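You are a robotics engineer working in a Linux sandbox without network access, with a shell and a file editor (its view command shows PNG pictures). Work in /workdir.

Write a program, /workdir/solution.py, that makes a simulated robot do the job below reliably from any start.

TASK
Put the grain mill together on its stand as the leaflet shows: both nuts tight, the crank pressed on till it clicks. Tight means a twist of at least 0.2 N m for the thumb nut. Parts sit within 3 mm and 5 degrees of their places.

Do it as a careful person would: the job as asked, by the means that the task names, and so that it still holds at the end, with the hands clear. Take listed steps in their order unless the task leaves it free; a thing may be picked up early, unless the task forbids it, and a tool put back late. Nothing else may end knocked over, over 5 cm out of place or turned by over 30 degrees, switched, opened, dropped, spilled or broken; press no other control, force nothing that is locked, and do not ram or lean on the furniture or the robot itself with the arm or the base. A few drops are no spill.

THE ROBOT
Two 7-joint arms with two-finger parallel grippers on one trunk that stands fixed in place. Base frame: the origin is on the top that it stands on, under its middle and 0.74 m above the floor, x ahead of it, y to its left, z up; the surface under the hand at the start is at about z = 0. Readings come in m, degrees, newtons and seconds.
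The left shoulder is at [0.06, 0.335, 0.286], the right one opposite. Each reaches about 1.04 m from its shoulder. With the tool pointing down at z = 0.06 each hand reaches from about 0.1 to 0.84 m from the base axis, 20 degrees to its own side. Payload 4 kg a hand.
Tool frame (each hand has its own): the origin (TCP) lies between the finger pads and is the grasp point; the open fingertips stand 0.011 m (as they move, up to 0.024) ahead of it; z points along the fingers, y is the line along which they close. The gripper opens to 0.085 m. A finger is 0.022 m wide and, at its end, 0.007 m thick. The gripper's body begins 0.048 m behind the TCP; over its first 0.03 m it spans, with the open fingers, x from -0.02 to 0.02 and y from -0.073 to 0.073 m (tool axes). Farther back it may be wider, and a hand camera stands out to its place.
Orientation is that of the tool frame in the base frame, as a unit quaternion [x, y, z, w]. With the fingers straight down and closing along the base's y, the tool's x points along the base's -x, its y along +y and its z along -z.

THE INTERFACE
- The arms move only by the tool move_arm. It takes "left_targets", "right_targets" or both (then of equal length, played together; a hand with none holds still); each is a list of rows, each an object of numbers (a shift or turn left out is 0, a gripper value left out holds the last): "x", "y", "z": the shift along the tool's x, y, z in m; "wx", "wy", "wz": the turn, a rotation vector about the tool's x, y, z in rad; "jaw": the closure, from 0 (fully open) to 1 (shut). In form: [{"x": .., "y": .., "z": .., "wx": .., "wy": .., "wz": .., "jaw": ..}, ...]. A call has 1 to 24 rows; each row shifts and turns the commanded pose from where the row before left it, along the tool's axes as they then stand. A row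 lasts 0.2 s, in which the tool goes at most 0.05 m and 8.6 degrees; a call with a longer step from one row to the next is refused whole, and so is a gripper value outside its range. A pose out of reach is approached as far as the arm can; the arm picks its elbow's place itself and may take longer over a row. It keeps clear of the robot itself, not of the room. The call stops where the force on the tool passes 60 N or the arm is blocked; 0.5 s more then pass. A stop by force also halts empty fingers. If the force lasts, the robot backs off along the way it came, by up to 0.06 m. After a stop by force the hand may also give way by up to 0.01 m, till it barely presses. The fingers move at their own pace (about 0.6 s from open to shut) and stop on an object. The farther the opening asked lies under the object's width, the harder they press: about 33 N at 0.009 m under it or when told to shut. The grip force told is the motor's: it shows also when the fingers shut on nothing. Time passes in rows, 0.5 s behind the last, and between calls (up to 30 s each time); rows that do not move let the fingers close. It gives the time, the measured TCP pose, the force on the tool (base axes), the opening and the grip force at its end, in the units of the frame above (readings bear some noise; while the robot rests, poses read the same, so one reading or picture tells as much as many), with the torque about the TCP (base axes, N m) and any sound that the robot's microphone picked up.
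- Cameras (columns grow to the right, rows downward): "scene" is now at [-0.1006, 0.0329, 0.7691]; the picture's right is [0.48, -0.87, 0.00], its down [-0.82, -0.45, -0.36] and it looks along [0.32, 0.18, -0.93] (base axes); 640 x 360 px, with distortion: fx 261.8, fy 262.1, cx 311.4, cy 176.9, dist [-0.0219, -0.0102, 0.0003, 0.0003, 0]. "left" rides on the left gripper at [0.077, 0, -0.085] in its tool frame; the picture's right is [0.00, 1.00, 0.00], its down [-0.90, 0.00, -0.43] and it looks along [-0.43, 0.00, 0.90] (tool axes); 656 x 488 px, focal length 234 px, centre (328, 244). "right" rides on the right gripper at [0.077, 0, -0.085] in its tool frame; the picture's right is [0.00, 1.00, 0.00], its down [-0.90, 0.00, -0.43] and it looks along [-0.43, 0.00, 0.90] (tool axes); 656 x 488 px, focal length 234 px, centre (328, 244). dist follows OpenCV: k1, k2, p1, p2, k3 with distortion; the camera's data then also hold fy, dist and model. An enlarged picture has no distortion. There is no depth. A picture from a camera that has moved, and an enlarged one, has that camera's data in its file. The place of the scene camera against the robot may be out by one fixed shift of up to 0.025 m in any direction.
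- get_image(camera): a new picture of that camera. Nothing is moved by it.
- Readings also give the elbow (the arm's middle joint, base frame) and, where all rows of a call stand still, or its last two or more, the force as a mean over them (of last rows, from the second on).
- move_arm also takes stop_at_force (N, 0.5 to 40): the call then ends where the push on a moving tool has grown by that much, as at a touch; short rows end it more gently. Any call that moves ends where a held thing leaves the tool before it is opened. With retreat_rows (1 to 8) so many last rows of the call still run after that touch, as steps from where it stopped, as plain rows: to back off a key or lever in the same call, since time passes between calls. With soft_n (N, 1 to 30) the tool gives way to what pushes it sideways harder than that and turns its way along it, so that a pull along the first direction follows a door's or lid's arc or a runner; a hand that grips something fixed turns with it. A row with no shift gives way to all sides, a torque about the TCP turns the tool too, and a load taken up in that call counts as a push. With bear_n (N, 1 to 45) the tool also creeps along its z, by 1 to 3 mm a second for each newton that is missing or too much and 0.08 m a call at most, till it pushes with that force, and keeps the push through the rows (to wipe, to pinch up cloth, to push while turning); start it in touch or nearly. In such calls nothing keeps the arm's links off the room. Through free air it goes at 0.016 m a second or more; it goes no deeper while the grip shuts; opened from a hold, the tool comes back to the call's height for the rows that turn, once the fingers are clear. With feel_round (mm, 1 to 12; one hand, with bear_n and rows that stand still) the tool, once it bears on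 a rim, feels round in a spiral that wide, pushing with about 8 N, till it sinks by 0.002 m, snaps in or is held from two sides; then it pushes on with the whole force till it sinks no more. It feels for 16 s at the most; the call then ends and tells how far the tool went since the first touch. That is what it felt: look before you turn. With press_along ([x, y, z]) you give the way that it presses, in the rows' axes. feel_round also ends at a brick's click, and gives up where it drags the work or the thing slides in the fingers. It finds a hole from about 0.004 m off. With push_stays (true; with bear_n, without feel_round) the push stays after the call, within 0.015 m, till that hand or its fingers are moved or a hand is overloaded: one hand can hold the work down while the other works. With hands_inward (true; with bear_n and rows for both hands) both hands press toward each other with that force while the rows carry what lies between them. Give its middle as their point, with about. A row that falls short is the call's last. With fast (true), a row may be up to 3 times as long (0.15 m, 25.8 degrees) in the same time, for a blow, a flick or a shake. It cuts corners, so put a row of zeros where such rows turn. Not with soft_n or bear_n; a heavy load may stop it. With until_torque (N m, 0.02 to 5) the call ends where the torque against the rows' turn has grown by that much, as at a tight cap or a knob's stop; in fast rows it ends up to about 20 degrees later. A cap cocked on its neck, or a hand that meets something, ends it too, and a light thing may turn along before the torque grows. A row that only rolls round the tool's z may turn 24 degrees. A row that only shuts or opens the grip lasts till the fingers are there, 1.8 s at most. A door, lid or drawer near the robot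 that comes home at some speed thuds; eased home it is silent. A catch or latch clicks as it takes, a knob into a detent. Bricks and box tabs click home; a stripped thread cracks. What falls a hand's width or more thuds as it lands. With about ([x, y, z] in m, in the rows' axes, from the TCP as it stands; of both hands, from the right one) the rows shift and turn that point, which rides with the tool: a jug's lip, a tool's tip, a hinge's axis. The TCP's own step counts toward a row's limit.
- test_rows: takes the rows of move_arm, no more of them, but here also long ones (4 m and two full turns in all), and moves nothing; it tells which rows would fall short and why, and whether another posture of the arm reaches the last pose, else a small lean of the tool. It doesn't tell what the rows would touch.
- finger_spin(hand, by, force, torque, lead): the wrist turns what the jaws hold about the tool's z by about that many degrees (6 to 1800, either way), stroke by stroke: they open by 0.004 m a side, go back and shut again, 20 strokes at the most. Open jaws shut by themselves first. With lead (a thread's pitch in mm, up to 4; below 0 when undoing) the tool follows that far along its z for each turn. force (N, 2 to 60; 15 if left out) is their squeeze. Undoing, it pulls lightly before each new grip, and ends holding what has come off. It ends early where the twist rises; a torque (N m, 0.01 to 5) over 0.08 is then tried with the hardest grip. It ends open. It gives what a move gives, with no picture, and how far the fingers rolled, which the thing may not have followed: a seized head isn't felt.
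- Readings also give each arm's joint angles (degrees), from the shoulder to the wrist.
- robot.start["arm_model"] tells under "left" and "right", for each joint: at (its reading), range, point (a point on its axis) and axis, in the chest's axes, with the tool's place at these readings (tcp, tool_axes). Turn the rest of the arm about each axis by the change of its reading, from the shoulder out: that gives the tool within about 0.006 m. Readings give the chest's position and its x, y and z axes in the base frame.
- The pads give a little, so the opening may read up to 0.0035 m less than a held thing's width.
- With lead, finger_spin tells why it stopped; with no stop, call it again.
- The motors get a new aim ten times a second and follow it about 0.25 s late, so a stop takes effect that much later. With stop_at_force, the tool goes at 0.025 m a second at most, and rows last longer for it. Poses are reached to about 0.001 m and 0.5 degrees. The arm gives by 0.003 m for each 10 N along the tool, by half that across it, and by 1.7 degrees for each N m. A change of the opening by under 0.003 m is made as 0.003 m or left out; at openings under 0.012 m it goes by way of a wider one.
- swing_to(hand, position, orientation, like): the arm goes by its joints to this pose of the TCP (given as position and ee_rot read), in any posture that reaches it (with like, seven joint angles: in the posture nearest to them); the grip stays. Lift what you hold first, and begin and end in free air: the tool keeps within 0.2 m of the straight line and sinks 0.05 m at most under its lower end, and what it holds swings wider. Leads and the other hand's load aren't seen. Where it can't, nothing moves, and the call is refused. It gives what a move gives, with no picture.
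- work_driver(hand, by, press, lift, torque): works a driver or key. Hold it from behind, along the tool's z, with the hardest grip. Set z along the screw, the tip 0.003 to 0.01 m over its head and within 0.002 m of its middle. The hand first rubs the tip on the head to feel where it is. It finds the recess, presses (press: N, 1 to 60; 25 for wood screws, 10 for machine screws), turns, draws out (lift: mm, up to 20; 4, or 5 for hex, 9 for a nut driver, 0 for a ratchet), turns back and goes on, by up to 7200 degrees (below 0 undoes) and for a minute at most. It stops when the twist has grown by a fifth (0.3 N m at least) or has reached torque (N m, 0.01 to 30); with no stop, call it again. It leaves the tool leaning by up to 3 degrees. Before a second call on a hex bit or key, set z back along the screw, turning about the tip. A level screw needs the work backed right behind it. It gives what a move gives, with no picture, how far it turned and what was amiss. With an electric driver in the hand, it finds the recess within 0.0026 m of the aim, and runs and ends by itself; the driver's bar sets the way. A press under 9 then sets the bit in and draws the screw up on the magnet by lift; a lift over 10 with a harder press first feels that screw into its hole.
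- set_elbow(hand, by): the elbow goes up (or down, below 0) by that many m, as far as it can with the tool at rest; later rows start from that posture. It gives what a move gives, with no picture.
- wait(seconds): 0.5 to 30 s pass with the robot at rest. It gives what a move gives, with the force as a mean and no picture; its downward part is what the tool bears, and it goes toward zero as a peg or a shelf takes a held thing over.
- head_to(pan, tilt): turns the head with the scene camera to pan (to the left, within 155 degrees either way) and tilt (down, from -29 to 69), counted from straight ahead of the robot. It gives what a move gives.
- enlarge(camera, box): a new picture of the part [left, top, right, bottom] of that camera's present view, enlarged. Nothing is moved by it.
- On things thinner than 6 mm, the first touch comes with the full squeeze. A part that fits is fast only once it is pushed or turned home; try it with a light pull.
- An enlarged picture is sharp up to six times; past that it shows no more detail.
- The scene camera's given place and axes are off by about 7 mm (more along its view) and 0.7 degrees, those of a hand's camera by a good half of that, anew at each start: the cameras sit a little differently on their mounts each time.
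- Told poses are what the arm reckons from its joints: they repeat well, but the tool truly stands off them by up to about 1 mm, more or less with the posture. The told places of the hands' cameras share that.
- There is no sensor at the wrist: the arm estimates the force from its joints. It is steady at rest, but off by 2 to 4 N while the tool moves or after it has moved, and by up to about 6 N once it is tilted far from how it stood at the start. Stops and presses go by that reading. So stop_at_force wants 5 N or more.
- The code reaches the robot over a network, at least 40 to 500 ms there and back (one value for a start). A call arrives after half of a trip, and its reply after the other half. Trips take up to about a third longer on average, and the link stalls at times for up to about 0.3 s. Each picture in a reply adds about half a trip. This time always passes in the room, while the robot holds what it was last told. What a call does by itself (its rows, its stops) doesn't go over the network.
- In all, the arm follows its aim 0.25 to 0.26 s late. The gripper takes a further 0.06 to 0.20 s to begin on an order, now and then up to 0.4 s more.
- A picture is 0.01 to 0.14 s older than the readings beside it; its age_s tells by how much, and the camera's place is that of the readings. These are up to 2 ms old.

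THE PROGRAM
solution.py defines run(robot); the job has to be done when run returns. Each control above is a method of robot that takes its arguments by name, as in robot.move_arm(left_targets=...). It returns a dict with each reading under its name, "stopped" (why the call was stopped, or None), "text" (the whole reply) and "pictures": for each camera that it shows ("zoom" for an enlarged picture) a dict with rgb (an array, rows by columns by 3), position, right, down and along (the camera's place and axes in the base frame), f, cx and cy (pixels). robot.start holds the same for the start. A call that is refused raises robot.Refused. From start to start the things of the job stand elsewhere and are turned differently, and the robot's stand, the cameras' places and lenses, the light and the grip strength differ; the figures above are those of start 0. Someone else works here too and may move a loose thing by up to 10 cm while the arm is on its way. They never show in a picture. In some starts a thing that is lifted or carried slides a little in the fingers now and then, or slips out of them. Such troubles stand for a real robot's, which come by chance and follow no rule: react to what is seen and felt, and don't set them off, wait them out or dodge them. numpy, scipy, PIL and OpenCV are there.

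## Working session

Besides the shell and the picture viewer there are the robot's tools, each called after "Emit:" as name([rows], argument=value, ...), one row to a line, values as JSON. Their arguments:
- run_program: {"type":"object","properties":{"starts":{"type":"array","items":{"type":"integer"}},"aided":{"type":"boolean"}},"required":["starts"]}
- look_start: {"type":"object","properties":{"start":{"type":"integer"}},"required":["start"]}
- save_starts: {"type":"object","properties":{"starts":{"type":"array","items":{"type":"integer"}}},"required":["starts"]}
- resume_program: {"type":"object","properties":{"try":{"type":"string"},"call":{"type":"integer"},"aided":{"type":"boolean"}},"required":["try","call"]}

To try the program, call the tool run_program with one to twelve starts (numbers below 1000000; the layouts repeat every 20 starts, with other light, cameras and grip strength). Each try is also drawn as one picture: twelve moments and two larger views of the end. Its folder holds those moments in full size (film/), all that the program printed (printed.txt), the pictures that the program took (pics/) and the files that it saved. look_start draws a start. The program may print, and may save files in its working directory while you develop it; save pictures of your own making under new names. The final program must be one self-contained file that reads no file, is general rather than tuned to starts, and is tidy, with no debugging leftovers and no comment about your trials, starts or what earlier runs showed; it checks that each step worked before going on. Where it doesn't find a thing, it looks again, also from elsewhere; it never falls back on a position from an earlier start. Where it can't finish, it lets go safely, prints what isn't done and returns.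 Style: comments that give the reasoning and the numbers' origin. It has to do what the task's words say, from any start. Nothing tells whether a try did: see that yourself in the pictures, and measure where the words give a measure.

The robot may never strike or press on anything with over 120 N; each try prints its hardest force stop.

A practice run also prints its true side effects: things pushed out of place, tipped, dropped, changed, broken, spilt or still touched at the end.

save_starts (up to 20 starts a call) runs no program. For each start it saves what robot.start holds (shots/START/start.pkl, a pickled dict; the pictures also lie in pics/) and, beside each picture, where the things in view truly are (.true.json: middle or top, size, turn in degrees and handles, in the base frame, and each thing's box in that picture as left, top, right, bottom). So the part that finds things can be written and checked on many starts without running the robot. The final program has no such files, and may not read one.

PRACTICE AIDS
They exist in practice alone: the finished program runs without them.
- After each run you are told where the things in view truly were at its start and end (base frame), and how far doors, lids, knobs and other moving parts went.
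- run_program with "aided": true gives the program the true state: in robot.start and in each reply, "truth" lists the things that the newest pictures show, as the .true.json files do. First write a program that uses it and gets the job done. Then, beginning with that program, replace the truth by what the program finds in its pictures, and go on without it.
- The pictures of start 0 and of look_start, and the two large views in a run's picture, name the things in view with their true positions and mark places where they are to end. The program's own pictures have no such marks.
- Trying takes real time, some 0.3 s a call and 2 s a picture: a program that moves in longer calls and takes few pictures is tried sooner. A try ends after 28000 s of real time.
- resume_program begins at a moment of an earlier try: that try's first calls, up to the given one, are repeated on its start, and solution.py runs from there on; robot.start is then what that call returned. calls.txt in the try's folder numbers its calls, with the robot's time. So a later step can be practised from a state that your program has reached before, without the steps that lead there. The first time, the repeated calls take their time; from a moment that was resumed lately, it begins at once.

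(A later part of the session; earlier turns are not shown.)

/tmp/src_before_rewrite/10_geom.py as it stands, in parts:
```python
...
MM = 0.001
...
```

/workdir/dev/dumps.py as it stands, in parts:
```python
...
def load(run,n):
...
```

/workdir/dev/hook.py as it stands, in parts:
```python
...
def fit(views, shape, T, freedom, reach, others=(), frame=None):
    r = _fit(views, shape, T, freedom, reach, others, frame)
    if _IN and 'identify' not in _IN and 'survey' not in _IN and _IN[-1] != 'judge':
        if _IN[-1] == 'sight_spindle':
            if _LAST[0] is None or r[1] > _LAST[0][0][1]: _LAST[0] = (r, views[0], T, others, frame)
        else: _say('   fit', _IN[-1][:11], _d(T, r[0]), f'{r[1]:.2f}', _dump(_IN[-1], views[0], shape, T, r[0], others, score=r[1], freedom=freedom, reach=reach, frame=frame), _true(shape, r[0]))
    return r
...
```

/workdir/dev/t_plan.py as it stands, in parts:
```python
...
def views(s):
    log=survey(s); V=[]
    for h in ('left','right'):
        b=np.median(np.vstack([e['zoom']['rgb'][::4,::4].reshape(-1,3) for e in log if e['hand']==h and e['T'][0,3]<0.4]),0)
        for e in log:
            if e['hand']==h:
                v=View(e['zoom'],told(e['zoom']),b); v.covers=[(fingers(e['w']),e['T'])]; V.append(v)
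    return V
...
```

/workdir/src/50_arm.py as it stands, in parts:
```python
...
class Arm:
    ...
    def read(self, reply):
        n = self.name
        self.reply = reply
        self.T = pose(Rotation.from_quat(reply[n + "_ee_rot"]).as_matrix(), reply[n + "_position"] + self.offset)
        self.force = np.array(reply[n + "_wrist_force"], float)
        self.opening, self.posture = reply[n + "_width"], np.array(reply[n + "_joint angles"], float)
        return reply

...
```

```bash
cd /workdir; sed -n '/^.*stand \[/,$p' runs/017_start0/dev.txt | cut -c1-170 | grep -v "fit in_hand\|identify" | head -150
```

```text
[ 66  234] stand [380.4  50.3   0. ] -0.02 [(array([ 74.5,  -5.1, -77.8]), array([ 0.1, -0.1, -1.5])), (array([ 77.8,   0. , -86.6]), array([-0.1,  0.1, -1. ]))]
[ 66  234] == flour bin MB 579
[ 66  234]  route right tilt 15 pick 0.9 place 1.5 
[ 72  277]    judge [-1.9  0.   0. ] [0.  0.  0.2] 0.45 v001  err [-0.5  0.2 -0.1] lean 0.0/0
[ 75  280]    judge [ 1. -0.  0.] [ 0.  0. -0.] 0.40 v002  err [ 0.5  0.2 -0.1] lean 0.0/0
[ 82  288]    fit note_grasp [-0.7 -0.   0. ] [0.  0.  0.1] 0.38 v003  err [-0.2  0.2 -0.1] lean 0.1/0
[ 83  289]  taken, opening 60.0
[ 85  292]  carried, z 85 tool [273.8  50.4 131.9]
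[ 87  293]    gauge slid 0.06 agreement 0.46  err [-0.   0.7 -0.8] lean 0.2/0
[ 89  298]    stop: row 7 (right hand): TOUCH by as muc | F [ 0.3 -1.3  0.1] z 57.2 {}
[ 90  300]  pressed (6,) {} [275.1  52.3  57.2] F [ 0.6 -1.1  6.1] None
[ 94  304]    fit note_grasp [-0.2 -0.  -0. ] [ 0.  0. -0.] 0.44 v006  err [-0.8  0.2 -0.2] lean 0.0/0
[106  324]    stop: row 11 (right hand): TOUCH by as mu | F [-1.4 -0.4  0. ] z 54.7 {}
[107  326]  pressed (10,) {} [309.4  49.7  54.5] F [-10.1  -1.    2. ] None
[108  328] == lower bush MB 579
[108  328]  route left tilt -0 pick 0.5 place 1.3 
[115  346]    judge [0.4 0.1 0. ] [0. 0. 0.] 0.63 v008  err [ 1.4  1.1 -0. ] lean 0.0/0
[118  350]    judge [ 0.  -0.6  0. ] [0. 0. 0.] 0.50 v009  err [1.4 0.5 0. ] lean 0.0/0
[125  356]    fit note_grasp [ 0. -0. -0.] [-0. -0.  0.] 0.48 v010  err [ 0.7 -0.6 -0. ] lean 0.3/0
[126  357]  taken, opening 23.2
[128  361]  carried, z 114 tool [381.1  49.3 147.8]
[131  364]    gauge slid 0.07 agreement 0.55  err [ 0.3 -0.2 -0.2] lean 0.3/0
[132  364]    fit sight_stand [0.  0.2 0. ] [ 0.  0. -0.] 0.63 v013 
[136  369]    stop: row 9 (left hand): TOUCH by as much | F [ 0.9  0.6 -0.1] z 103.2 {}
[136  369]  lowered to [ 0.5 -0.6  3.5]
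[137  371]  pressed () {'force': 12} [ 0.8 -0.8  1.9] F [-2.5  0.6 12.3] None
[138  388]  pressed () {'force': 20, 'feel_round': 2} [-0.1 -1.  -0.1] F [ 1.9 -3.2  7.3] None
[142  392]    fit inspect [ 0.  -0.9  1.4] [-0.   0.5  0. ] 0.58 v014  err [ 0.5 -0.4  1.4] lean 0.5/0
[142  392] == spindle MB 579
[142  392]  route right tilt -0 pick 0.6 place 1.0 
[149  411]    judge [-0.9 -1.5 -0. ] [ 0.   0.  -0.1] 0.61 v015 
[149  411]    fit spot [ 0.  -0.1 -0. ] [-0.1  0.  -0. ] 0.67 v016  err [-0.1 -0.4 -0. ] lean 0.1/0
[152  415]    judge [-0.   0.3  0. ] [0. 0. 0.] 0.51 v017 
[152  415]    fit spot [ 0.  -0.1 -0.1] [-0.1  0.2 -0. ] 0.73 v018  err [ 0.1 -0.1 -0.1] lean 0.2/0
[159  421]    fit note_grasp [-0.1  0.3 -0. ] [-0. -0. -0.] 0.51 v019  err [ 0.3  0.1 -0.1] lean 0.3/0
[160  423]  taken, opening 9.7
[162  426]  carried, z 94 tool [379.5  50.7 230.6]
[165  428]    gauge slid 0.08 agreement 0.66  err [ 0.6  0.5 -0. ] lean 0.3/0
[166  428]    fit sight_stand [-0.  -0.5  0. ] [ 0.  0. -0.] 0.77 v022 
[170  434]  lowered to [-0.1  0.3  0.2]
[171  436]  pressed () {'force': 12} [0.4 0.9 0.2] F [ 0.3 -2.5 10.5] None
[175  441]    fit inspect [-0.5 -1.  -0.5] [-0.3  0.2 -0. ] 0.65 v023  err [ 0.1 -0.9 -0.5] lean 0.4/0
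[175  441] == spacer MB 579
[175  441]  route right tilt 40 pick 2.0 place 2.3 
[181  452]    judge [-0.7  0.2 -0. ] [0. 0. 0.] 0.74 v024  err [ 0.3  0.5 -0.5] lean 0.0/0
[184  455]    judge [-0.3 -0.1  0. ] [0. 0. 0.] 0.58 v025  err [ 0.1  0.4 -0.5] lean 0.0/0
[191  462]    fit note_grasp [ 0.1 -0.  -0. ] [-0. -0.  0.] 0.61 v026  err [-0.5 -0.1 -0.5] lean 0.1/0
[192  463]  taken, opening 20.0
[194  466]  carried, z 215 tool [372.8  53.3 241.5]
[197  468]    gauge slid 0.04 agreement 0.69  err [ 0.   0.7 -0.5] lean 0.2/0
[198  468]    fit sight_stand [-0.9  0.2  0. ] [0.  0.  0.1] 0.66 v029 
[199  468]    spindle top [ 0.4 -0.1 -0. ] 0.83 v030  err [-0.2  0.  -0. ] lean 0.3/0
[204  480]  lowered to [0.2 0.1 0.1]
[205  482]  pressed () {'force': 12} [0.4 0.1 0. ] F [-2.8 -5.2 11.5] None
[209  486]    fit inspect [-0.1  0.4  2.7] [ 0.  0. -0.] 0.62 v031  err [-0.6  0.9  2.2] lean 0.1/0
[209  486] == cone burr MB 579
[209  486]  route left tilt 40 pick 2.4 place 5.2 
[216  509]    judge [ 0.3 -0.2 -0. ] [0. 0. 0.] 0.37 v032  err [ 1.1  0.6 -0. ] lean 0.0/0
[219  513]    judge [-0.2  0.1 -0. ] [0. 0. 0.] 0.35 v033  err [ 0.9  0.6 -0. ] lean 0.0/0
[226  520]    fit note_grasp [ 0.3 -0.3  0. ] [-0. -0.  0.] 0.43 v034  err [1.  1.1 0. ] lean 0.2/1
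[227  522]  taken, opening 33.1
[229  527]  carried, z 215 tool [370.8  49.4 241.5]
[232  530]    gauge slid 0.12 agreement 0.41  err [ 0.1 -0.3 -0.9] lean 0.1/1
[233  530]    fit sight_stand [-0.8 -1.   0. ] [ 0.   0.  -0.1] 0.53 v037 
[234  530]    spindle top [-0.   0.4 -0. ] 0.71 v038  err [-0.5 -0.3 -0. ] lean 0.1/0
[239  541]    stop: row 5 (left hand): TOUCH by as much | F [ 1.9 -0.6 -3.7] z 124.8 {}
[239  541]  lowered to [ 0.1  0.2 -0.1]
[240  544]  pressed () {'force': 12} [ 0.4 -0.3 -0.4] F [ 0.6  0.7 11.2] None
[244  548]    fit inspect [-0.   0.   1.5] [ 0.2 -0.2 -0. ] 0.38 v039  err [-0.5 -0.7  1.5] lean 0.3/0
[244  548] == burr housing MB 579
[244  548]  route right tilt 45 pick 1.3 place 2.5 
[251  571]    judge [-0.1 -0.8  0. ] [0. 0. 0.] 0.62 v040  err [ 0.7 -0.5 -0. ] lean 0.0/0
[254  574]    judge [-0.5  0.4 -0. ] [0. 0. 0.] 0.31 v041  err [ 0.2 -0.2 -0. ] lean 0.0/0
[261  582]    fit note_grasp [-0.6  0.1 -0. ] [ 0.  0. -0.] 0.28 v042  err [ 0.1  0.4 -0. ] lean 0.1/0
[262  583]  taken, opening 60.0
[264  588]  carried, z 213 tool [363.4  50.1 249.8]
[268  596]    gauge slid 0.14 agreement 0.57  err [-0.6  0.7 -0.2] lean 0.3/0
[269  596]    fit sight_stand [-0.8 -0.4  0. ] [0.  0.  0.1] 0.68 v045 
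[273  601]    stop: row 7 (right hand): TOUCH by as muc | F [-1.4 -2.3 -0.9] z 110.4 {}
[273  601]  lowered to [ 0.1 -0.1 -0. ]
[274  603]  pressed () {'force': 12} [ 0.5  0.2 -0.2] F [-1.5 -2.8  9.4] None
[278  608]    fit inspect [ 0.2 -0.4 -1.4] [ 0.2 -0.2 -0. ] 0.65 v046  err [-0.2  0.5 -1.4] lean 0.3/0
[278  608] == ring burr MB 579
[278  608]  route right tilt 40 pick 3.0 place 2.5 
[284  616]    judge [-0.8 -0.1  0. ] [0. 0. 0.] 0.73 v047  err [ 0.3 -0.2  0. ] lean 0.0/0
[287  619]    judge [-0.1  0.6  0. ] [0. 0. 0.] 0.29 v048  err [0.2 0.4 0. ] lean 0.0/0
[294  626]    fit note_grasp [ 0.1 -0.9 -0. ] [ 0.  0. -0.] 0.36 v049  err [-0.6  0.5 -0. ] lean 0.3/0
[295  628]  taken, opening 50.4
[297  631]  carried, z 214 tool [370.   50.4 248.9]
[300  636]    gauge slid 0.04 agreement 0.76  err [-0.4  0.4  0.4] lean 0.2/0
[301  636]    fit sight_stand [-0.8 -0.3  0. ] [0. 0. 0.] 0.70 v052 
[305  643]    stop: row 11 (right hand): TOUCH by as mu | F [ 0.1 -2.1 -0.8] z 135.4 {}
[305  643]  lowered to [-0.  -0.5  0.1]
[306  645]  pressed () {'force': 12} [ 0.4 -0.2 -0.2] F [-1.2 -4.  10.2] None
[310  649]    fit inspect [ 0.1  0.2 -1.4] [-0.1  0.3 -0. ] 0.78 v053  err [-0.3  0.2 -1.4] lean 0.3/0
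[310  649] == hopper MB 579
[310  649]  route left tilt -0 pick 0.7 place 2.0 
[317  668]    judge [-0.6  0.7  0. ] [0. 0. 0.] 0.38 v054  err [0.  2.1 0. ] lean 0.0/0
[320  672]    judge [ 0.3 -1.6  0. ] [0. 0. 0.] 0.24 v055  err [0.3 0.5 0. ] lean 0.0/0
[320  672]  search hopper [433.  309.1  23. ]
[329  703] MISHAP in take/spot the hopper wasn't where it had been seen
[329  703]  route left tilt -0 pick 0.7 place 2.0 
[334  716]    judge [-1.2  1.   0. ] [0. 0. 0.] 0.36 v056  err [-0.2  1.1  0. ] lean 0.0/0
[337  720]    judge [ 0.2 -0.5 -0. ] [0. 0. 0.] 0.24 v057  err [ 0.1  0.6 -0. ] lean 0.0/0
[337  720]  search hopper [432.8 308.1  23. ]
[346  751] MISHAP in take/spot the hopper wasn't where it had been seen
[346  751]  route left tilt -0 pick 0.7 place 2.0 
[351  764]    judge [-1.1  2.1 -0. ] [0. 0. 0.] 0.37 v058  err [-0.1  1.7 -0. ] lean 0.0/0
[354  768]    judge [ 0.3 -1.3 -0. ] [0. 0. 0.] 0.24 v059  err [ 0.2  0.4 -0. ] lean 0.0/0
[354  768]  search hopper [432.9 308.7  23. ]
[363  799] MISHAP in take/spot the hopper wasn't where it had been seen
[363  799]  route left tilt -0 pick 0.7 place 2.0 
[368  812]    judge [-1.3  1.6 -0. ] [0. 0. 0.] 0.33 v060  err [ 0.   1.3 -0. ] lean 0.0/0
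[371  816]    judge [ 0.3 -0.8 -0. ] [0. 0. 0.] 0.23 v061  err [ 0.3  0.5 -0. ] lean 0.0/0
[371  816]  search hopper [433.  308.3  23. ]
[380  848] MISHAP in take/spot the hopper wasn't where it had been seen
[380  848]  route left tilt -0 pick 0.7 place 2.0 
[385  860]    judge [-1.1  0.7 -0. ] [0. 0. 0.] 0.34 v062  err [ 0.4  0.6 -0. ] lean 0.0/0
[388  864]    judge [-0.2 -0.   0. ] [0. 0. 0.] 0.25 v063  err [0.3 0.6 0. ] lean 0.0/0
[388  864]  search hopper [433.4 307.6  23. ]
[397  896] MISHAP in take/spot the hopper wasn't where it had been seen
[397  896]  route left tilt -0 pick 0.7 place 2.0 
[402  908]    judge [-0.6  1.3 -0. ] [0. 0. 0.] 0.39 v064  err [-0.   1.5 -0. ] lean 0.0/0
[405  912]    judge [ 0.3 -0.9 -0. ] [0. 0. 0.] 0.24 v065  err [ 0.3  0.6 -0. ] lean 0.0/0
[405  912]  search hopper [433.  308.5  23. ]
[414  944] MISHAP in take/spot the hopper wasn't where it had been seen
[414  944]  route left tilt -0 pick 0.7 place 2.0 
[419  956]    judge [-0.9  1.1  0. ] [0. 0. 0.] 0.36 v066  err [0.1 1.3 0. ] lean 0.0/0
[422  960]    judge [ 0.2 -0.6  0. ] [0. 0. 0.] 0.25 v067  err [0.3 0.7 0. ] lean 0.0/0
[429  966]    fit note_grasp [-1.4 -0.5  0. ] [ 0.  0. -0.] 0.27 v068  err [-0.2 -0.   0. ] lean 0.5/0
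[430  968]  taken, opening 3.9
[432  971]  carried, z 214 tool [353.4  17.6 277.2]
[435  976]    gauge slid 0.20 agreement 0.50  err [-0.3  0.4  0.5] lean 0.3/0
[436  976]    fit sight_stand [0.1 0.  0. ] [ 0.  0. -0.] 0.69 v071 
[440  982]  lowered to [-0.6  0.5  0.3]
[441  984]  pressed () {'force': 12} [-0.9 -1.  -0.2] F [-1.2 -1.5 11.9] None
[445  988]    fit inspect [-1.   0.9 -2.6] [0.7 0.2 0. ] 0.64 v072  err [-0.4  2.  -2.6] lean 0.7/0
[445  988] == bridge MB 579
[445  988]  route right tilt -0 pick 1.6 place 1.0 
[452 1011]    judge [-0.2  0.7  0. ] [ 0.  0. -0.] 0.71 v073  err [0.7 0.1 0. ] lean 0.0/0
[455 1015]    judge [-0.5 -0.2  0. ] [ 0.   0.  -0.1] 0.52 v074  err [ 0.2 -0.1  0. ] lean 0.0/0
[462 1021]    fit note_grasp [ 0.1  0.2 -0. ] [-0.   0.   0.1] 0.46 v075  err [0.2 0.2 0. ] lean 0.3/0
[463 1023]  taken, opening 26.0
[465 1026]  carried, z 214 tool [380.4  50.1 239.3]
[468 1029]    gauge slid 0.09 agreement 0.81  err [0.1 0.8 0.1] lean 0.2/0
[469 1029]    fit sight_stand [ 0.  -0.4  0. ] [0.  0.  0.2] 0.80 v078 
[470 1029]    spindle top [0. 0. 0.] 0.00 v079  err [ 0.4 -0.1  0. ] lean 0.0/0
[471 1029]    fit sight_posts [-0.1 -0.4  0. ] [ 0.  0. -0.] 0.90 v080 
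[475 1038]  lowered to [ 0.3  0.2 -0.1]
[476 1040]  pressed () {'force': 12} [ 0.4  0.3 -0.1] F [-1.8 -3.7 11.3] None
```

```bash
cd /workdir && grep -h "stand \[.*array" runs/017*/dev.txt | cut -c1-200; sed -n '/== right thumb/,$p' runs/017_start0/dev.txt | cut -c1-150 | grep -v "fit in_hand\|identify\|route\|carried\|sight_stand" | sed 's/ lean / /; s/-0\. /0 /g; s/ 0\. / 0 /g; s/  */ /g'
```

```text
[ 66  234] stand [380.4  50.3   0. ] -0.02 [(array([ 74.5,  -5.1, -77.8]), array([ 0.1, -0.1, -1.5])), (array([ 77.8,   0. , -86.6]), array([-0.1,  0.1, -1. ]))]
[ 66  236] stand [380.2  50.3   0. ] -0.01 [(array([ 79.1,  -1.2, -84.2]), array([-0.1, -0.3, -1.2])), (array([ 76.7,  -0.5, -86.3]), array([ 0.1,  0.3, -1.2]))]
[ 66  238] stand [379.8  50.7  -0. ] -0.23 [(array([ 70.4,   0. , -73.6]), array([0.8, 0. , 0.2])), (array([ 75.1,  -0.7, -85.1]), array([-0.8, -0.1, -0.9]))]
[ 66  236] stand [379.5  50.4  -0. ] 0.03 [(array([ 77.4,  -2.5, -82.1]), array([-0.7,  0.3, -0.9])), (array([ 74.6,   4.9, -79.2]), array([ 0.7, -0.3, -1.6]))]
[516 1268] == right thumb nut MB 579
[523 1284] judge [ 0.5 1.4 0 ] [0. 0 0.] 0.55 v090 err [ 0.8 1.2 0 ] 0.0/0
[526 1288] judge [-0.1 -0.9 0 ] [0. 0 0.] 0.46 v091 err [ 0.7 0.3 0 ] 0.0/0
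[533 1294] fit note_grasp [ 0 -0.2 0 ] [0 0 -0.] 0.57 v092 err [ 1. -0.3 0 ] 0.4/1
[534 1296] taken, opening 25.3
[539 1301] gauge slid 0.09 agreement 0.66 err [0.7 0.7 0.1] 0.2/1
[541 1301] fit sight_posts [-0.5 0.4 0 ] [0. 0 0.] 0.58 v096 
[545 1308] stop: row 10 (left hand): TOUCH by as muc | F [-0.6 -1.5 0 ] z 202.8 {}
[545 1308] lowered to [-0.4 -0.3 6.1]
[546 1310] pressed () {'force': 12} [-0.4 -0.3 6.1] F [-3.3 1.5 12.8] None
[549 1483] stop: it turns too hard, or the strokes slip, at about 0.32 N m | F [-0.7 -1.4 0 ] z 196.9 {'fingers rolled': 232.0, 'strokes': 6}
[553 1486] fit inspect [-0.1 0 0.5] [-0.2 0.1 0 ] 0.58 v097 err [ 0.6 0.4 -0.5] 0.2/0
[553 1486] == upper bush MB 579
[559 1498] judge [-0.1 -0.1 0 ] [0. 0 0.] 0.60 v098 err [ 0.5 0.9 0 ] 0.0/0
[562 1502] judge [ 0 -0.7 0 ] [0. 0 0.] 0.48 v099 err [ 0.5 0.2 0 ] 0.0/0
[569 1508] fit note_grasp [0 0.2 0 ] [ 0 0 -0.] 0.49 v100 err [0.7 0.2 0 ] 0.2/0
[570 1510] taken, opening 23.9
[575 1517] gauge slid 0.06 agreement 0.54 err [-0.2 0.4 -0.4] 0.2/0
[577 1517] spindle top [-1.2 -0.2 0 ] 0.75 v104 err [ 0.1 0.3 0 ] 0.5/0
[581 1525] stop: row 18 (left hand): TOUCH by as muc | F [-0.1 -1.5 0.8] z 200.9 {}
[581 1525] lowered to [-0.4 -0.4 7.1]
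[582 1527] pressed () {'force': 12} [0 -0.4 0.1] F [-2.8 1.2 13.1] None
[586 1531] fit inspect [ 0 -0.4 1.2] [ 0.5 0 0 ] 0.72 v105 err [0.8 0.2 1.2] 0.5/1
[586 1531] == setting ring MB 579
[592 1538] judge [ 1.1 -1.3 0 ] [0. 0 0.] 0.44 v106 err [ 1. 0 -0.] 0.0/0
[595 1542] judge [ 0.2 -0.5 0 ] [0. 0 0.] 0.37 v107 err [ 1.2 -0.5 0 ] 0.0/0
[602 1549] fit note_grasp [-0.4 0.3 0 ] [ 0 0 -0.] 0.38 v108 err [-0.1 0.2 0 ] 0.4/0
[603 1550] taken, opening 31.3
[608 1557] gauge slid 0.44 agreement 0.43 err [-0.2 0.2 -0.7] 0.2/0
[610 1557] spindle top [-0.5 -0.4 0 ] 0.73 v112 err [-0.1 0.7 0 ] 0.2/0
[614 1564] lowered to [ 0.7 -0.5 -0.2]
[615 1566] pressed () {'force': 12} [ 0.9 -0.6 -0.2] F [-0.7 -0.6 11.5] None
[619 1570] fit inspect [ 0.4 0.1 -1.2] [-0.3 0.4 0 ] 0.38 v113 err [-0.4 1.1 -1.2] 0.5/1
[619 1570] == crank MB 579
[626 1587] judge [-1.5 -0.5 0 ] [0. 0 0.1] 0.71 v114 err [-1. 0.4 -0.5] 88.0/88
[629 1590] judge [0.3 0.2 0 ] [0 0 -0.] 0.44 v115 err [-0.7 0.6 -0.5] 88.0/88
[636 1597] fit note_grasp [ 0.6 0.3 0 ] [0. 0 0.1] 0.45 v116 err [-0.2 0.7 -0.4] 88.1/88
[637 1599] taken, opening 23.9
[641 1604] gauge slid 0.18 agreement 0.64 err [ 1.8 0.1 -0.1] 0.2/0
[643 1608] stop: row 8 (right hand): TOUCH by as muc | F [0.5 1.3 1.3] z 29.6 {}
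[644 1610] pressed (6,) {} [ 243. -155.2 29.6] F [0.6 0.9 4. ] None
[653 1632] judge [-0.4 1.9 0 ] [ 0 0 0.7] 0.61 v119 err [ 2. 0.6 -0.5] 0.0/0
[656 1636] judge [-0.4 0.2 0 ] [0 0 -0.1] 0.51 v120 err [ 1.5 0.9 -0.5] 0.0/0
[663 1643] fit note_grasp [ 0.1 -0.3 0 ] [ 0 0 -0.1] 0.60 v121 err [ 1.2 0 -0.6] 0.1/0
[664 1644] taken, opening 21.6
[669 1650] gauge slid 0.13 agreement 0.71 err [-0.1 -0.3 -0.5] 0.3/0
[671 1650] spindle top [-6.4 0.5 0 ] 0.30 v125 err [-2.2 0.9 -0.1] 2.8/0
[675 1656] stop: row 7 (left hand): TOUCH by as much | F [-0.6 -1. 1.7] z 228.4 {}
[675 1656] lowered to [-5.4 -0.1 14. ]
[676 1658] pressed () {'force': 12} [-4.5 -0.7 13.8] F [ 0.9 -1.1 12.4] None
[679 1661] gauge slid 0.18 agreement 0.73 err [ 0.2 0.1 -0.5] 0.5/1
[681 1661] spindle top [-6.3 1. 0 ] 0.25 v128 err [-2.2 0.7 -0.1] 2.7/0
[684 1665] stop: row 4 (left hand): TOUCH by as much | F [-0.6 0.3 0.7] z 228.2 {}
[684 1665] lowered to [-6.3 1. 13.8]
[685 1667] pressed () {'force': 12} [-6. 1. 13.8] F [ 1.3 -0.1 12. ] None
[688 1670] gauge slid 0.11 agreement 0.72 err [ 0.5 0.3 0 ] 0.7/1
[690 1670] spindle top [-5.5 3.5 0 ] 0.36 v131 err [-2.3 2.7 -0.1] 2.8/0
[693 1674] stop: row 4 (left hand): TOUCH by as much | F [ 1.2 -1.2 0.6] z 228.1 {}
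[693 1674] lowered to [-6.5 3.1 13.7]
[694 1677] pressed () {'force': 12} [-5.7 2.9 13.5] F [ 1.5 0.7 12.8] None
[694 1677] MISHAP in press_on/thread the crank stays 14 mm over its seat
[694 1677] put back
[698 1681] gauge slid 0.13 agreement 0.62 err [ 0.9 -0.5 -0.3] 0.6/1
[700 1684] stop: row 7 (left hand): TOUCH by as much | F [-0.1 -0.4 0.1] z 26.0 {}
[701 1687] pressed (6,) {} [227.8 -83.8 26. ] F [0.1 0 5.8] None
[709 1695] judge [-2.3 4.8 0 ] [0 0 -0.3] 0.50 v133 err [ 0.6 1.7 -0.5] 0.0/0
[712 1699] judge [ 0.2 -1.2 0 ] [0 0 -0.1] 0.58 v134 err [ 0.7 0.5 -0.5] 0.0/0
[719 1706] fit note_grasp [0 0.3 0 ] [ 0 0 -0.4] 0.59 v135 err [ 0.7 0.3 -0.5] 0.0/0
[720 1708] taken, opening 21.6
[725 1714] gauge slid 0.16 agreement 0.71 err [ 0.4 1.1 -0.2] 0.2/0
[727 1714] spindle top [ 1.8 -1.9 0 ] 0.88 v139 err [ 1.8 0.2 0 ] 1.1/0
[731 1720] stop: row 7 (left hand): TOUCH by as much | F [0.7 1.4 2.2] z 226.2 {}
[731 1720] lowered to [ 1.4 -2.3 12. ]
[732 1722] pressed () {'force': 12} [ 2. -2.6 12. ] F [-3.2 3.3 11.5] None
[733 1724] stop: row 8 (left hand): it sank and bears again, or is held from | F [-0.4 -0.9 1.5] z 214.4 {'ince the first touch': [-0.0021, 0.002,
[733 1724] pressed () {'force': 20, 'feel_round': 2} [ 0.1 -1. 0.2] F [-0.4 -0.9 1.5] snap
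[737 1728] fit inspect [-0.5 -0.8 0.1] [-0.6 -0.4 0.6] 0.83 v140 err [ 0.7 1.1 0 ] 0.8/0
[741 1734] pressed (15,) {} [382.6 50.1 229.2] F [ 0.2 1.6 14.4] None
[742 1736] pressed (30,) {} [382.9 50. 229. ] F [-2.8 3.4 30.9] None
[743 1738] pressed (45,) {} [383.2 50.1 229.3] F [-5.6 5.9 46. ] None
[747 1742] fit inspect [-0.4 -1.3 -0.2] [-0.7 -0.4 0.6] 0.85 v141 err [ 0.8 0.6 -0.2] 0.8/0
```

```bash
cd /workdir && export OMP_NUM_THREADS=1; cat > dev/lg.sh <<'E'
#!/bin/bash
# lg.sh RUN from to
sed -n "/$2/,/$3/p" /workdir/runs/$1/dev.txt | cut -c1-160 | grep -v "fit in_hand\|identify\|carried\|sight_stand" | sed 's/ lean / /; s/-0\. /0 /g; s/ 0\. / 0 /g; s/  */ /g'
E
chmod +x dev/lg.sh; for s in 0 1 3 5; do echo $s; grep "spindle top" runs/017_start$s/dev.txt | cut -c1-100 | sed 's/  */ /g'; done; python3 dev/dumps.py 017_start0 125 125p 139p 79p 55 48
```

```text
0
[199 468] spindle top [ 0.4 -0.1 -0. ] 0.83 v030 err [-0.2 0. -0. ] lean 0.3/0
[234 530] spindle top [-0. 0.4 -0. ] 0.71 v038 err [-0.5 -0.3 -0. ] lean 0.1/0
[470 1029] spindle top [0. 0. 0.] 0.00 v079 err [ 0.4 -0.1 0. ] lean 0.0/0
[577 1517] spindle top [-1.2 -0.2 -0. ] 0.75 v104 err [ 0.1 0.3 -0. ] lean 0.5/0
[610 1557] spindle top [-0.5 -0.4 -0. ] 0.73 v112 err [-0.1 0.7 -0. ] lean 0.2/0
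[671 1650] spindle top [-6.4 0.5 -0. ] 0.30 v125 err [-2.2 0.9 -0.1] lean 2.8/0
[681 1661] spindle top [-6.3 1. -0. ] 0.25 v128 err [-2.2 0.7 -0.1] lean 2.7/0
[690 1670] spindle top [-5.5 3.5 -0. ] 0.36 v131 err [-2.3 2.7 -0.1] lean 2.8/0
[727 1714] spindle top [ 1.8 -1.9 -0. ] 0.88 v139 err [ 1.8 0.2 -0. ] lean 1.1/0
1
[198 477] spindle top [ 0.6 0.3 -0. ] 0.80 v030 err [-1. -0.5 -0. ] lean 0.2/0
[232 533] spindle top [ 0.2 0.3 -0. ] 0.75 v038 err [-1.1 0.5 -0. ] lean 0.2/0
[382 774] spindle top [0. 0. 0.] 0.00 v069 err [1.1 0.6 0. ] lean 0.0/0
[489 1296] spindle top [-0.5 1.7 -0. ] 0.40 v094 err [ 1. 0.4 -0. ] lean 0.7/0
[522 1337] spindle top [-0.7 0.8 -0. ] 0.78 v102 err [ 0.7 0.2 -0. ] lean 0.2/0
[582 1432] spindle top [-4.5 -3. -0. ] 0.19 v115 err [-1.2 -0.5 -0.1] lean 2.3/0
[592 1443] spindle top [-5.6 5.6 -0. ] 0.37 v118 err [-1.2 3.4 -0.1] lean 3.4/0
[601 1453] spindle top [-5. 5. -0.] 0.23 v121 err [-2.3 3. -0.1] lean 3.0/0
[638 1498] spindle top [-4.6 -2.4 -0. ] 0.21 v129 err [-2.2 -0.5 -0.1] lean 2.2/0
[648 1510] spindle top [-5.1 4.3 -0. ] 0.27 v132 err [-2.5 2.7 -0.1] lean 2.9/0
[657 1519] spindle top [-5. 4.1 -0. ] 0.32 v135 err [-2.3 2.8 -0.1] lean 2.8/0
[694 1564] spindle top [ 4. -3.2 -0. ] 0.44 v143 err [ 2.5 -1.1 -0. ] lean 2.2/0
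[704 1575] spindle top [-3.7 -2.9 -0. ] 0.19 v146 err [-1.6 -1. -0. ] lean 2.0/0
[713 1585] spindle top [-4.7 4.1 -0. ] 0.34 v149 err [-2.7 2.7 -0.1] lean 2.7/0
[750 1630] spindle top [-4.2 -2.5 -0. ] 0.19 v157 err [-2. -1.3 -0. ] lean 2.1/0
[760 1641] spindle top [-4.3 -3.7 -0. ] 0.28 v160 err [-2. -1.2 -0.1] lean 2.4/0
[769 1651] spindle top [-4.8 4.5 -0. ] 0.23 v163 err [-2.3 2.8 -0.1] lean 2.8/0
[806 1696] spindle top [-5. 5.2 -0. ] 0.18 v171 err [-2.1 2.8 -0.1] lean 3.1/0
[816 1706] spindle top [-4.9 5.5 -0. ] 0.28 v174 err [-2. 3.1 -0.1] lean 3.2/0
[825 1716] spindle top [-5. 5.1 -0. ] 0.24 v177 err [-1.9 3. -0.1] lean 3.0/0
[862 1761] spindle top [ 5.7 4.4 -0. ] 0.10 v185 err [ 2.8 2.8 -0.1] lean 3.1/0
[872 1772] spindle top [-3.8 -2.9 -0. ] 0.16 v188 err [-1.9 -1.1 -0. ] lean 2.1/0
[881 1782] spindle top [ 1. -1.6 -0. ] 0.43 v191 err [ 0.7 -0.2 -0. ] lean 0.8/0
3
[196 459] spindle top [ 1.2 1.5 -0. ] 0.75 v030 err [-1.4 1.4 -1. ] lean 0.6/1
[235 531] spindle top [-0.4 0.2 -0. ] 0.70 v038 err [-1.8 0.5 -1. ] lean 0.2/0
[383 739] spindle top [0. 0. 0.] 0.00 v069 err [-0.2 -0.1 -1. ] lean 0.0/1
[491 1254] spindle top [-0.8 0.8 -0. ] 0.65 v094 err [-1.2 -0.1 -1. ] lean 0.5/1
[525 1307] spindle top [-0. 2.7 -0. ] 0.34 v102 err [-0.3 0.8 -1. ] lean 1.1/1
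[595 1414] spindle top [-2.3 0.8 -0. ] 0.47 v115 err [-2. -0. -1.] lean 1.0/1
5
[196 462] spindle top [-0.3 0.4 -0. ] 0.80 v030 err [-0.3 -0.2 -0. ] lean 0.2/0
[230 507] spindle top [ 0.6 0.5 -0. ] 0.70 v038 err [-0.6 -1.1 -0. ] lean 0.3/0
[362 698] spindle top [0. 0. 0.] 0.00 v067 err [0.3 0.7 0. ] lean 0.0/0
[470 1227] spindle top [-0.8 -0.7 -0. ] 0.81 v092 err [-0.1 0.4 -0. ] lean 0.3/0
[504 1284] spindle top [ 0.2 -0.2 -0. ] 0.75 v100 err [-1.1 0.7 -0. ] lean 0.1/0
[592 1433] spindle top [-4.5 4.5 -0. ] 0.24 v118 err [-3. 2.6 -0.1] lean 2.7/0
[602 1444] spindle top [-4.9 3.4 -0. ] 0.26 v121 err [-3.5 2.6 -0.1] lean 2.5/0
[611 1454] spindle top [-4.5 3.7 -0. ] 0.23 v124 err [-3.2 2.8 -0.1] lean 2.5/0
[693 1606] spindle top [-4.7 5.1 -0. ] 0.20 v139 err [-4.5 3.3 -0.1] lean 3.0/0
[703 1617] spindle top [-5. -3. -0.] 0.29 v142 err [-3.9 -0.6 -0.1] lean 2.5/0
[712 1627] spindle top [ 1.5 -1.6 -0. ] 0.35 v145 err [-1. 0.3 -0. ] lean 0.9/0
```

View /tmp/m.png

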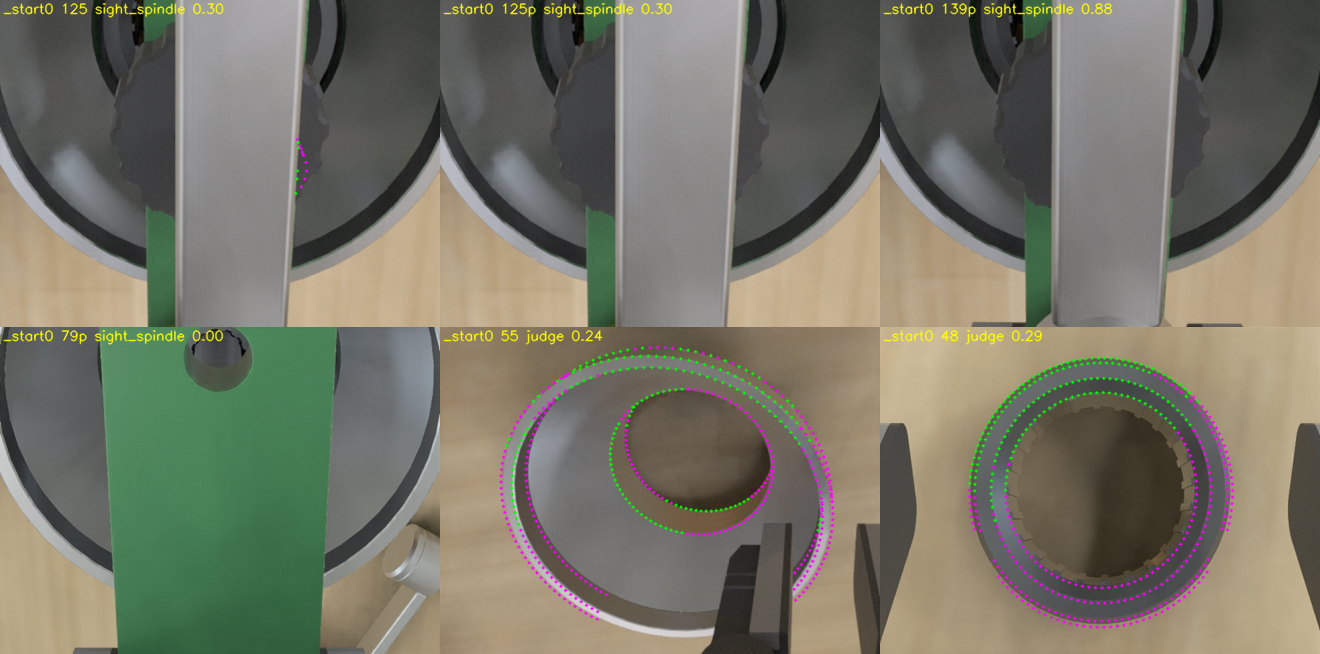

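```bash
cd /workdir && export OMP_NUM_THREADS=1; python3 - <<'E'
import pickle
for s in (0,1,3,5):
    V=pickle.load(open(f'runs/017_start{s}/views.pkl','rb'))
    for t in V[-1]['truth']:
        if t['name'] in('thumb nut','crank','bridge') or s==0 and t['name'] not in ('bush','spacer'): print(s,{k:v for k,v in t.items() if k not in('box',)})
E
dev/lg.sh 017_start5 "== left thumb" "== upper" | grep -v judge; grep -n finger_spin -A0 runs/017_start5/calls.txt; tail -5 runs/017_start5/printed.txt
```

```text
0 {'name': 'flour bin', 'centre': [0.37, 0.049, 0.033], 'size': [0.06, 0.1, 0.046], 'yaw': -90.0, 'tilt': 0, 'foot_top_z': [0.01, 0.056]}
0 {'name': 'spindle', 'centre': [0.38, 0.05, 0.135], 'size': [0.018, 0.018, 0.134], 'yaw': -51.0, 'tilt': 0, 'foot_top_z': [0.068, 0.202]}
0 {'name': 'cone burr', 'centre': [0.38, 0.049, 0.111], 'size': [0.034, 0.032, 0.026], 'yaw': 115.0, 'tilt': 0, 'foot_top_z': [0.098, 0.124]}
0 {'name': 'burr housing', 'centre': [0.38, 0.05, 0.093], 'size': [0.06, 0.06, 0.038], 'yaw': 87.0, 'tilt': 0, 'foot_top_z': [0.074, 0.112]}
0 {'name': 'ring burr', 'centre': [0.379, 0.05, 0.112], 'size': [0.051, 0.051, 0.024], 'yaw': -118.0, 'tilt': 0, 'foot_top_z': [0.1, 0.124]}
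0 {'name': 'hopper', 'centre': [0.379, 0.05, 0.135], 'size': [0.088, 0.088, 0.046], 'yaw': -135.0, 'tilt': 1, 'foot_top_z': [0.112, 0.159]}
0 {'name': 'bridge', 'centre': [0.38, 0.051, 0.163], 'size': [0.128, 0.026, 0.01], 'yaw': -90.0, 'tilt': 1, 'foot_top_z': [0.157, 0.169]}
0 {'name': 'setting ring', 'centre': [0.38, 0.05, 0.183], 'size': [0.032, 0.032, 0.01], 'yaw': 40.0, 'tilt': 0, 'foot_top_z': [0.178, 0.188]}
0 {'name': 'thumb nut', 'centre': [0.38, 0.102, 0.175], 'size': [0.026, 0.026, 0.014], 'yaw': 35.0, 'tilt': 0, 'foot_top_z': [0.167, 0.182]}
0 {'name': 'thumb nut', 'centre': [0.38, -0.002, 0.176], 'size': [0.026, 0.026, 0.014], 'yaw': 49.0, 'tilt': 0, 'foot_top_z': [0.169, 0.183]}
0 {'name': 'crank', 'centre': [0.38, 0.013, 0.207], 'size': [0.095, 0.024, 0.037], 'yaw': -90.0, 'tilt': 0, 'foot_top_z': [0.189, 0.226]}
0 {'name': 'grain mill leaflet', 'centre': [0.613, 0.031, 0.133], 'size': [0.42, 0.193, 0.265], 'yaw': -89.0, 'tilt': 0, 'foot_top_z': [0.0, 0.265]}
0 {'name': 'spindle holder', 'centre': [0.428, -0.196, 0.015], 'size': [0.06, 0.06, 0.03], 'yaw': -81.0, 'tilt': 0, 'foot_top_z': [0.0, 0.03]}
1 {'name': 'bridge', 'centre': [0.38, 0.051, 0.163], 'size': [0.128, 0.026, 0.01], 'yaw': -91.0, 'tilt': 0, 'foot_top_z': [0.158, 0.168]}
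1 {'name': 'thumb nut', 'centre': [0.38, 0.102, 0.175], 'size': [0.026, 0.026, 0.014], 'yaw': 27.0, 'tilt': 0, 'foot_top_z': [0.168, 0.182]}
1 {'name': 'thumb nut', 'centre': [0.38, -0.002, 0.175], 'size': [0.026, 0.026, 0.014], 'yaw': -117.0, 'tilt': 0, 'foot_top_z': [0.168, 0.182]}
1 {'name': 'crank', 'centre': [0.38, 0.013, 0.207], 'size': [0.095, 0.024, 0.037], 'yaw': -90.0, 'tilt': 0, 'foot_top_z': [0.188, 0.226]}
3 {'name': 'bridge', 'centre': [0.38, 0.051, 0.163], 'size': [0.128, 0.026, 0.01], 'yaw': -90.0, 'tilt': 0, 'foot_top_z': [0.158, 0.168]}
3 {'name': 'thumb nut', 'centre': [0.38, 0.102, 0.175], 'size': [0.026, 0.026, 0.014], 'yaw': -117.0, 'tilt': 0, 'foot_top_z': [0.168, 0.182]}
3 {'name': 'thumb nut', 'centre': [0.38, -0.002, 0.175], 'size': [0.026, 0.026, 0.014], 'yaw': -169.0, 'tilt': 0, 'foot_top_z': [0.168, 0.182]}
3 {'name': 'crank', 'centre': [0.381, 0.013, 0.207], 'size': [0.095, 0.024, 0.037], 'yaw': -90.0, 'tilt': 0, 'foot_top_z': [0.188, 0.226]}
5 {'name': 'bridge', 'centre': [0.381, 0.051, 0.163], 'size': [0.128, 0.026, 0.01], 'yaw': -90.0, 'tilt': 0, 'foot_top_z': [0.158, 0.168]}
5 {'name': 'thumb nut', 'centre': [0.38, 0.102, 0.175], 'size': [0.026, 0.026, 0.014], 'yaw': -58.0, 'tilt': 0, 'foot_top_z': [0.168, 0.182]}
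5 {'name': 'thumb nut', 'centre': [0.38, -0.002, 0.175], 'size': [0.026, 0.026, 0.014], 'yaw': 145.0, 'tilt': 0, 'foot_top_z': [0.168, 0.182]}
5 {'name': 'crank', 'centre': [0.381, 0.013, 0.207], 'size': [0.095, 0.024, 0.037], 'yaw': -89.0, 'tilt': 0, 'foot_top_z': [0.188, 0.226]}
[372 714] == left thumb nut MB 583
[372 714] route right tilt 15 pick 0.8 place 0.8 
[389 748] fit note_grasp [-0.1 0 0 ] [0. 0 0.] 0.62 v072 err [ 0.2 0 0 ] 0.3/0
[390 750] taken, opening 25.5
[395 756] gauge slid 0.14 agreement 0.65 err [ 0.6 -0.3 -0.5] 0.2/0
[397 756] fit sight_posts [-0.4 -0.3 0 ] [0. 0 0.] 0.86 v076 
[401 763] stop: row 10 (right hand): TOUCH by as mu | F [-0.1 1.7 -1.1] z 204.4 {}
[401 763] lowered to [-0.4 0.1 6. ]
[402 765] pressed () {'force': 12} [-0.4 0.1 5.9] F [-2.8 -2.1 11.4] None
[405 966] stop: the grip shut on nothing | F [-1.3 2. -1.1] z 206.2 {'fingers rolled': 604.0, 'strokes': 5}
[409 970] fit inspect [-0.5 -0.1 0.9] [ 0.1 -0.2 0 ] 0.65 v077 err [-0.2 -0.2 0.9] 0.2/0
[409 970] == right thumb nut MB 583
[409 970] route right tilt -0 pick 0.7 place 0.8 
[425 988] fit note_grasp [-0.5 -0.3 0 ] [ 0 0 -0.] 0.61 v080 err [ 1.4 0.4 0 ] 0.1/1
[426 990] taken, opening 25.5
[431 996] gauge slid 0.08 agreement 0.71 err [-0.2 0.1 0.1] 0.2/1
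[433 996] fit sight_posts [0.3 0.3 0 ] [0. 0 0.] 0.89 v084 
[437 1003] stop: row 10 (right hand): TOUCH by as mu | F [2.1 0.4 1.1] z 203.1 {}
[437 1003] lowered to [1.1 0.6 6.1]
[438 1005] pressed () {'force': 12} [1.1 0.6 6. ] F [ 1.9 -0.7 11.5] None
[441 1186] stop: the twist at the wrist rose to the torque asked for | F [-1.4 0.5 -0.5] z 198.1 {'fingers rolled': 502.0, 'strokes': 5}
[445 1190] fit inspect [0.3 0.2 1.7] [-0.2 0 0 ] 0.56 v085 err [-0.7 -0.1 1.7] 0.2/0
[445 1190] == upper bush MB 583
403:403 835.7 s finger_spin
404:404 898.6 s finger_spin
405:405 966.3 s finger_spin
--
439:439 1071.4 s finger_spin
440:440 1131.6 s finger_spin
441:441 1186.4 s finger_spin
Trying anew: the crank stays 14 mm over its seat.
Trying anew: the crank wasn't where it had been seen.
15 None [ 1.  -0.3  0.7]
30 snap [ 1.6  0.3 -0.4]
45 None [ 1.8  0.1 -0.5]
```

View /workdir/runs/017_start5/film.png

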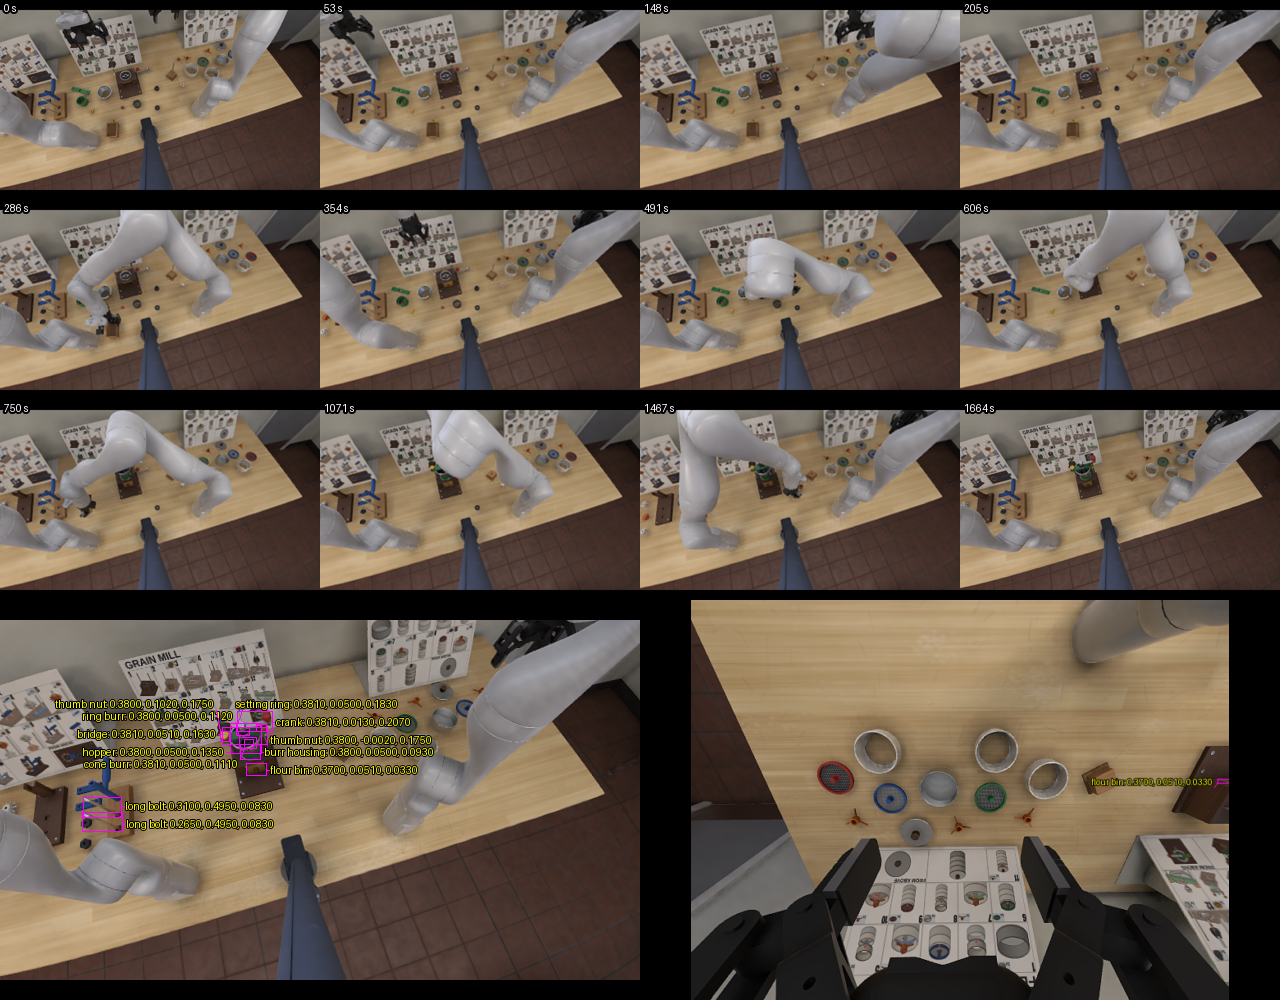

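```bash
cd /workdir && export OMP_NUM_THREADS=1; cat > dev/dd.py <<'E'
exec(open('/workdir/dev/dumps.py').read().split("if __name__")[0])
import zlib
def state(run,k=0): return pickle.loads(zlib.decompress(open(sorted(glob.glob(f'/workdir/runs/{run}/state*.bin'),key=lambda f:int(f.split('state')[-1][:-4]))[k],'rb').read()))
def dumps(runs,tags,names=None):
    for run in runs:
        V=pickle.load(open(f'/workdir/runs/{run}/views.pkl','rb')); st=state(run); last=None
        for f in sorted(glob.glob(f'/workdir/runs/{run}/v[0-9]*.pkl')):
            d=pickle.load(open(f,'rb'))
            if d['tag'] not in tags or names and d['shape'] not in names or d['call']==last: continue
            last=d['call']; d=load(f,None); d['arm']=V[d['call']]['arm']; d['stack']=V[d['call']]['stack']; d['offset']=st['arms'][d['arm']=='right'][1]
            d['key']=run.split('start')[1]+d['arm'][0].upper(); d['id']=d['key']+f[-7:-4]; d['run']=run
            yield d
def runs(*n): return sorted(os.path.basename(r) for k in n for r in glob.glob(f'/workdir/runs/{k:03d}_start*'))
E
cat > /tmp/a.py <<'E'
exec(open('/workdir/dev/dd.py').read())
R={}
for d in dumps(runs(17),('judge','note_grasp','inspect'),('RING_BURR','HOUSING','HOPPER','BRIDGE','SPINDLE')):
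    v=d['view']; T=d['T'].copy()
    if d['tag']=='inspect': T=d['T0']
    dist=np.linalg.norm(v.eye-T[:3,3])
    if dist>0.22: continue
    P,a=fit([v],d['shape'],T,(4*MM,4*MM,4*MM,0.2,0.2,0.3),2.5*MM,d['others'])
    R.setdefault((d['key'],round(d['offset'][2]*1e3,1)),[]).append(f"{d['name'][:3]}.{d['tag'][0]} {(P[2,3]-T[2,3])*1e3:.1f}({a:.2f})")
for k in sorted(R): print(k,' '.join(R[k][:10]))
E
python3 /tmp/a.py
```

```text
('0L', np.float64(-1.5)) HOP.j -2.1(0.61) HOP.j -1.9(0.61) HOP.j -2.2(0.61) HOP.j -2.1(0.62) HOP.j -2.0(0.61) HOP.j -2.0(0.61) HOP.j -1.9(0.61) HOP.n -2.0(0.57) HOP.i -2.5(0.62)
('0R', np.float64(-1.0)) HOU.j -1.5(0.64) HOU.n -1.5(0.63) HOU.i -1.4(0.64) RIN.j -1.8(0.75) RIN.n -1.5(0.73) RIN.i -1.4(0.78) BRI.j -1.4(0.81) BRI.n -1.5(0.80) BRI.i -1.3(0.86)
('1L', np.float64(-1.2)) HOP.j -2.3(0.66) HOP.n -1.7(0.58) HOP.i -2.6(0.70) BRI.j -2.2(0.85) BRI.n -2.0(0.82) BRI.i -1.6(0.85)
('1R', np.float64(-1.2)) HOU.j -1.4(0.62) HOU.n -1.6(0.61) HOU.i -1.6(0.67) RIN.j -1.6(0.81) RIN.n -1.6(0.78) RIN.i 2.5(0.33)
('3L', np.float64(0.2)) HOP.j -0.7(0.62) HOP.n -0.7(0.59) HOP.i -0.8(0.69) BRI.j -0.3(0.87) BRI.n -0.3(0.81) BRI.i 0.7(0.90)
('3R', np.float64(-0.9)) HOU.j -1.0(0.60) HOU.n -1.4(0.59) HOU.i -1.8(0.62) RIN.j -2.3(0.86) RIN.n -2.2(0.84) RIN.i -1.8(0.71)
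('5L', np.float64(-0.9)) BRI.j -1.7(0.86) BRI.n -1.8(0.84) BRI.i -1.9(0.86)
('5R', np.float64(-1.6)) HOU.j -1.4(0.66) HOU.n -1.1(0.60) HOU.i -1.5(0.66) RIN.j -1.6(0.84) RIN.n -1.5(0.80) RIN.i -1.9(0.79) HOP.j -2.4(0.63) HOP.n -2.4(0.64) HOP.i -2.8(0.77)
```

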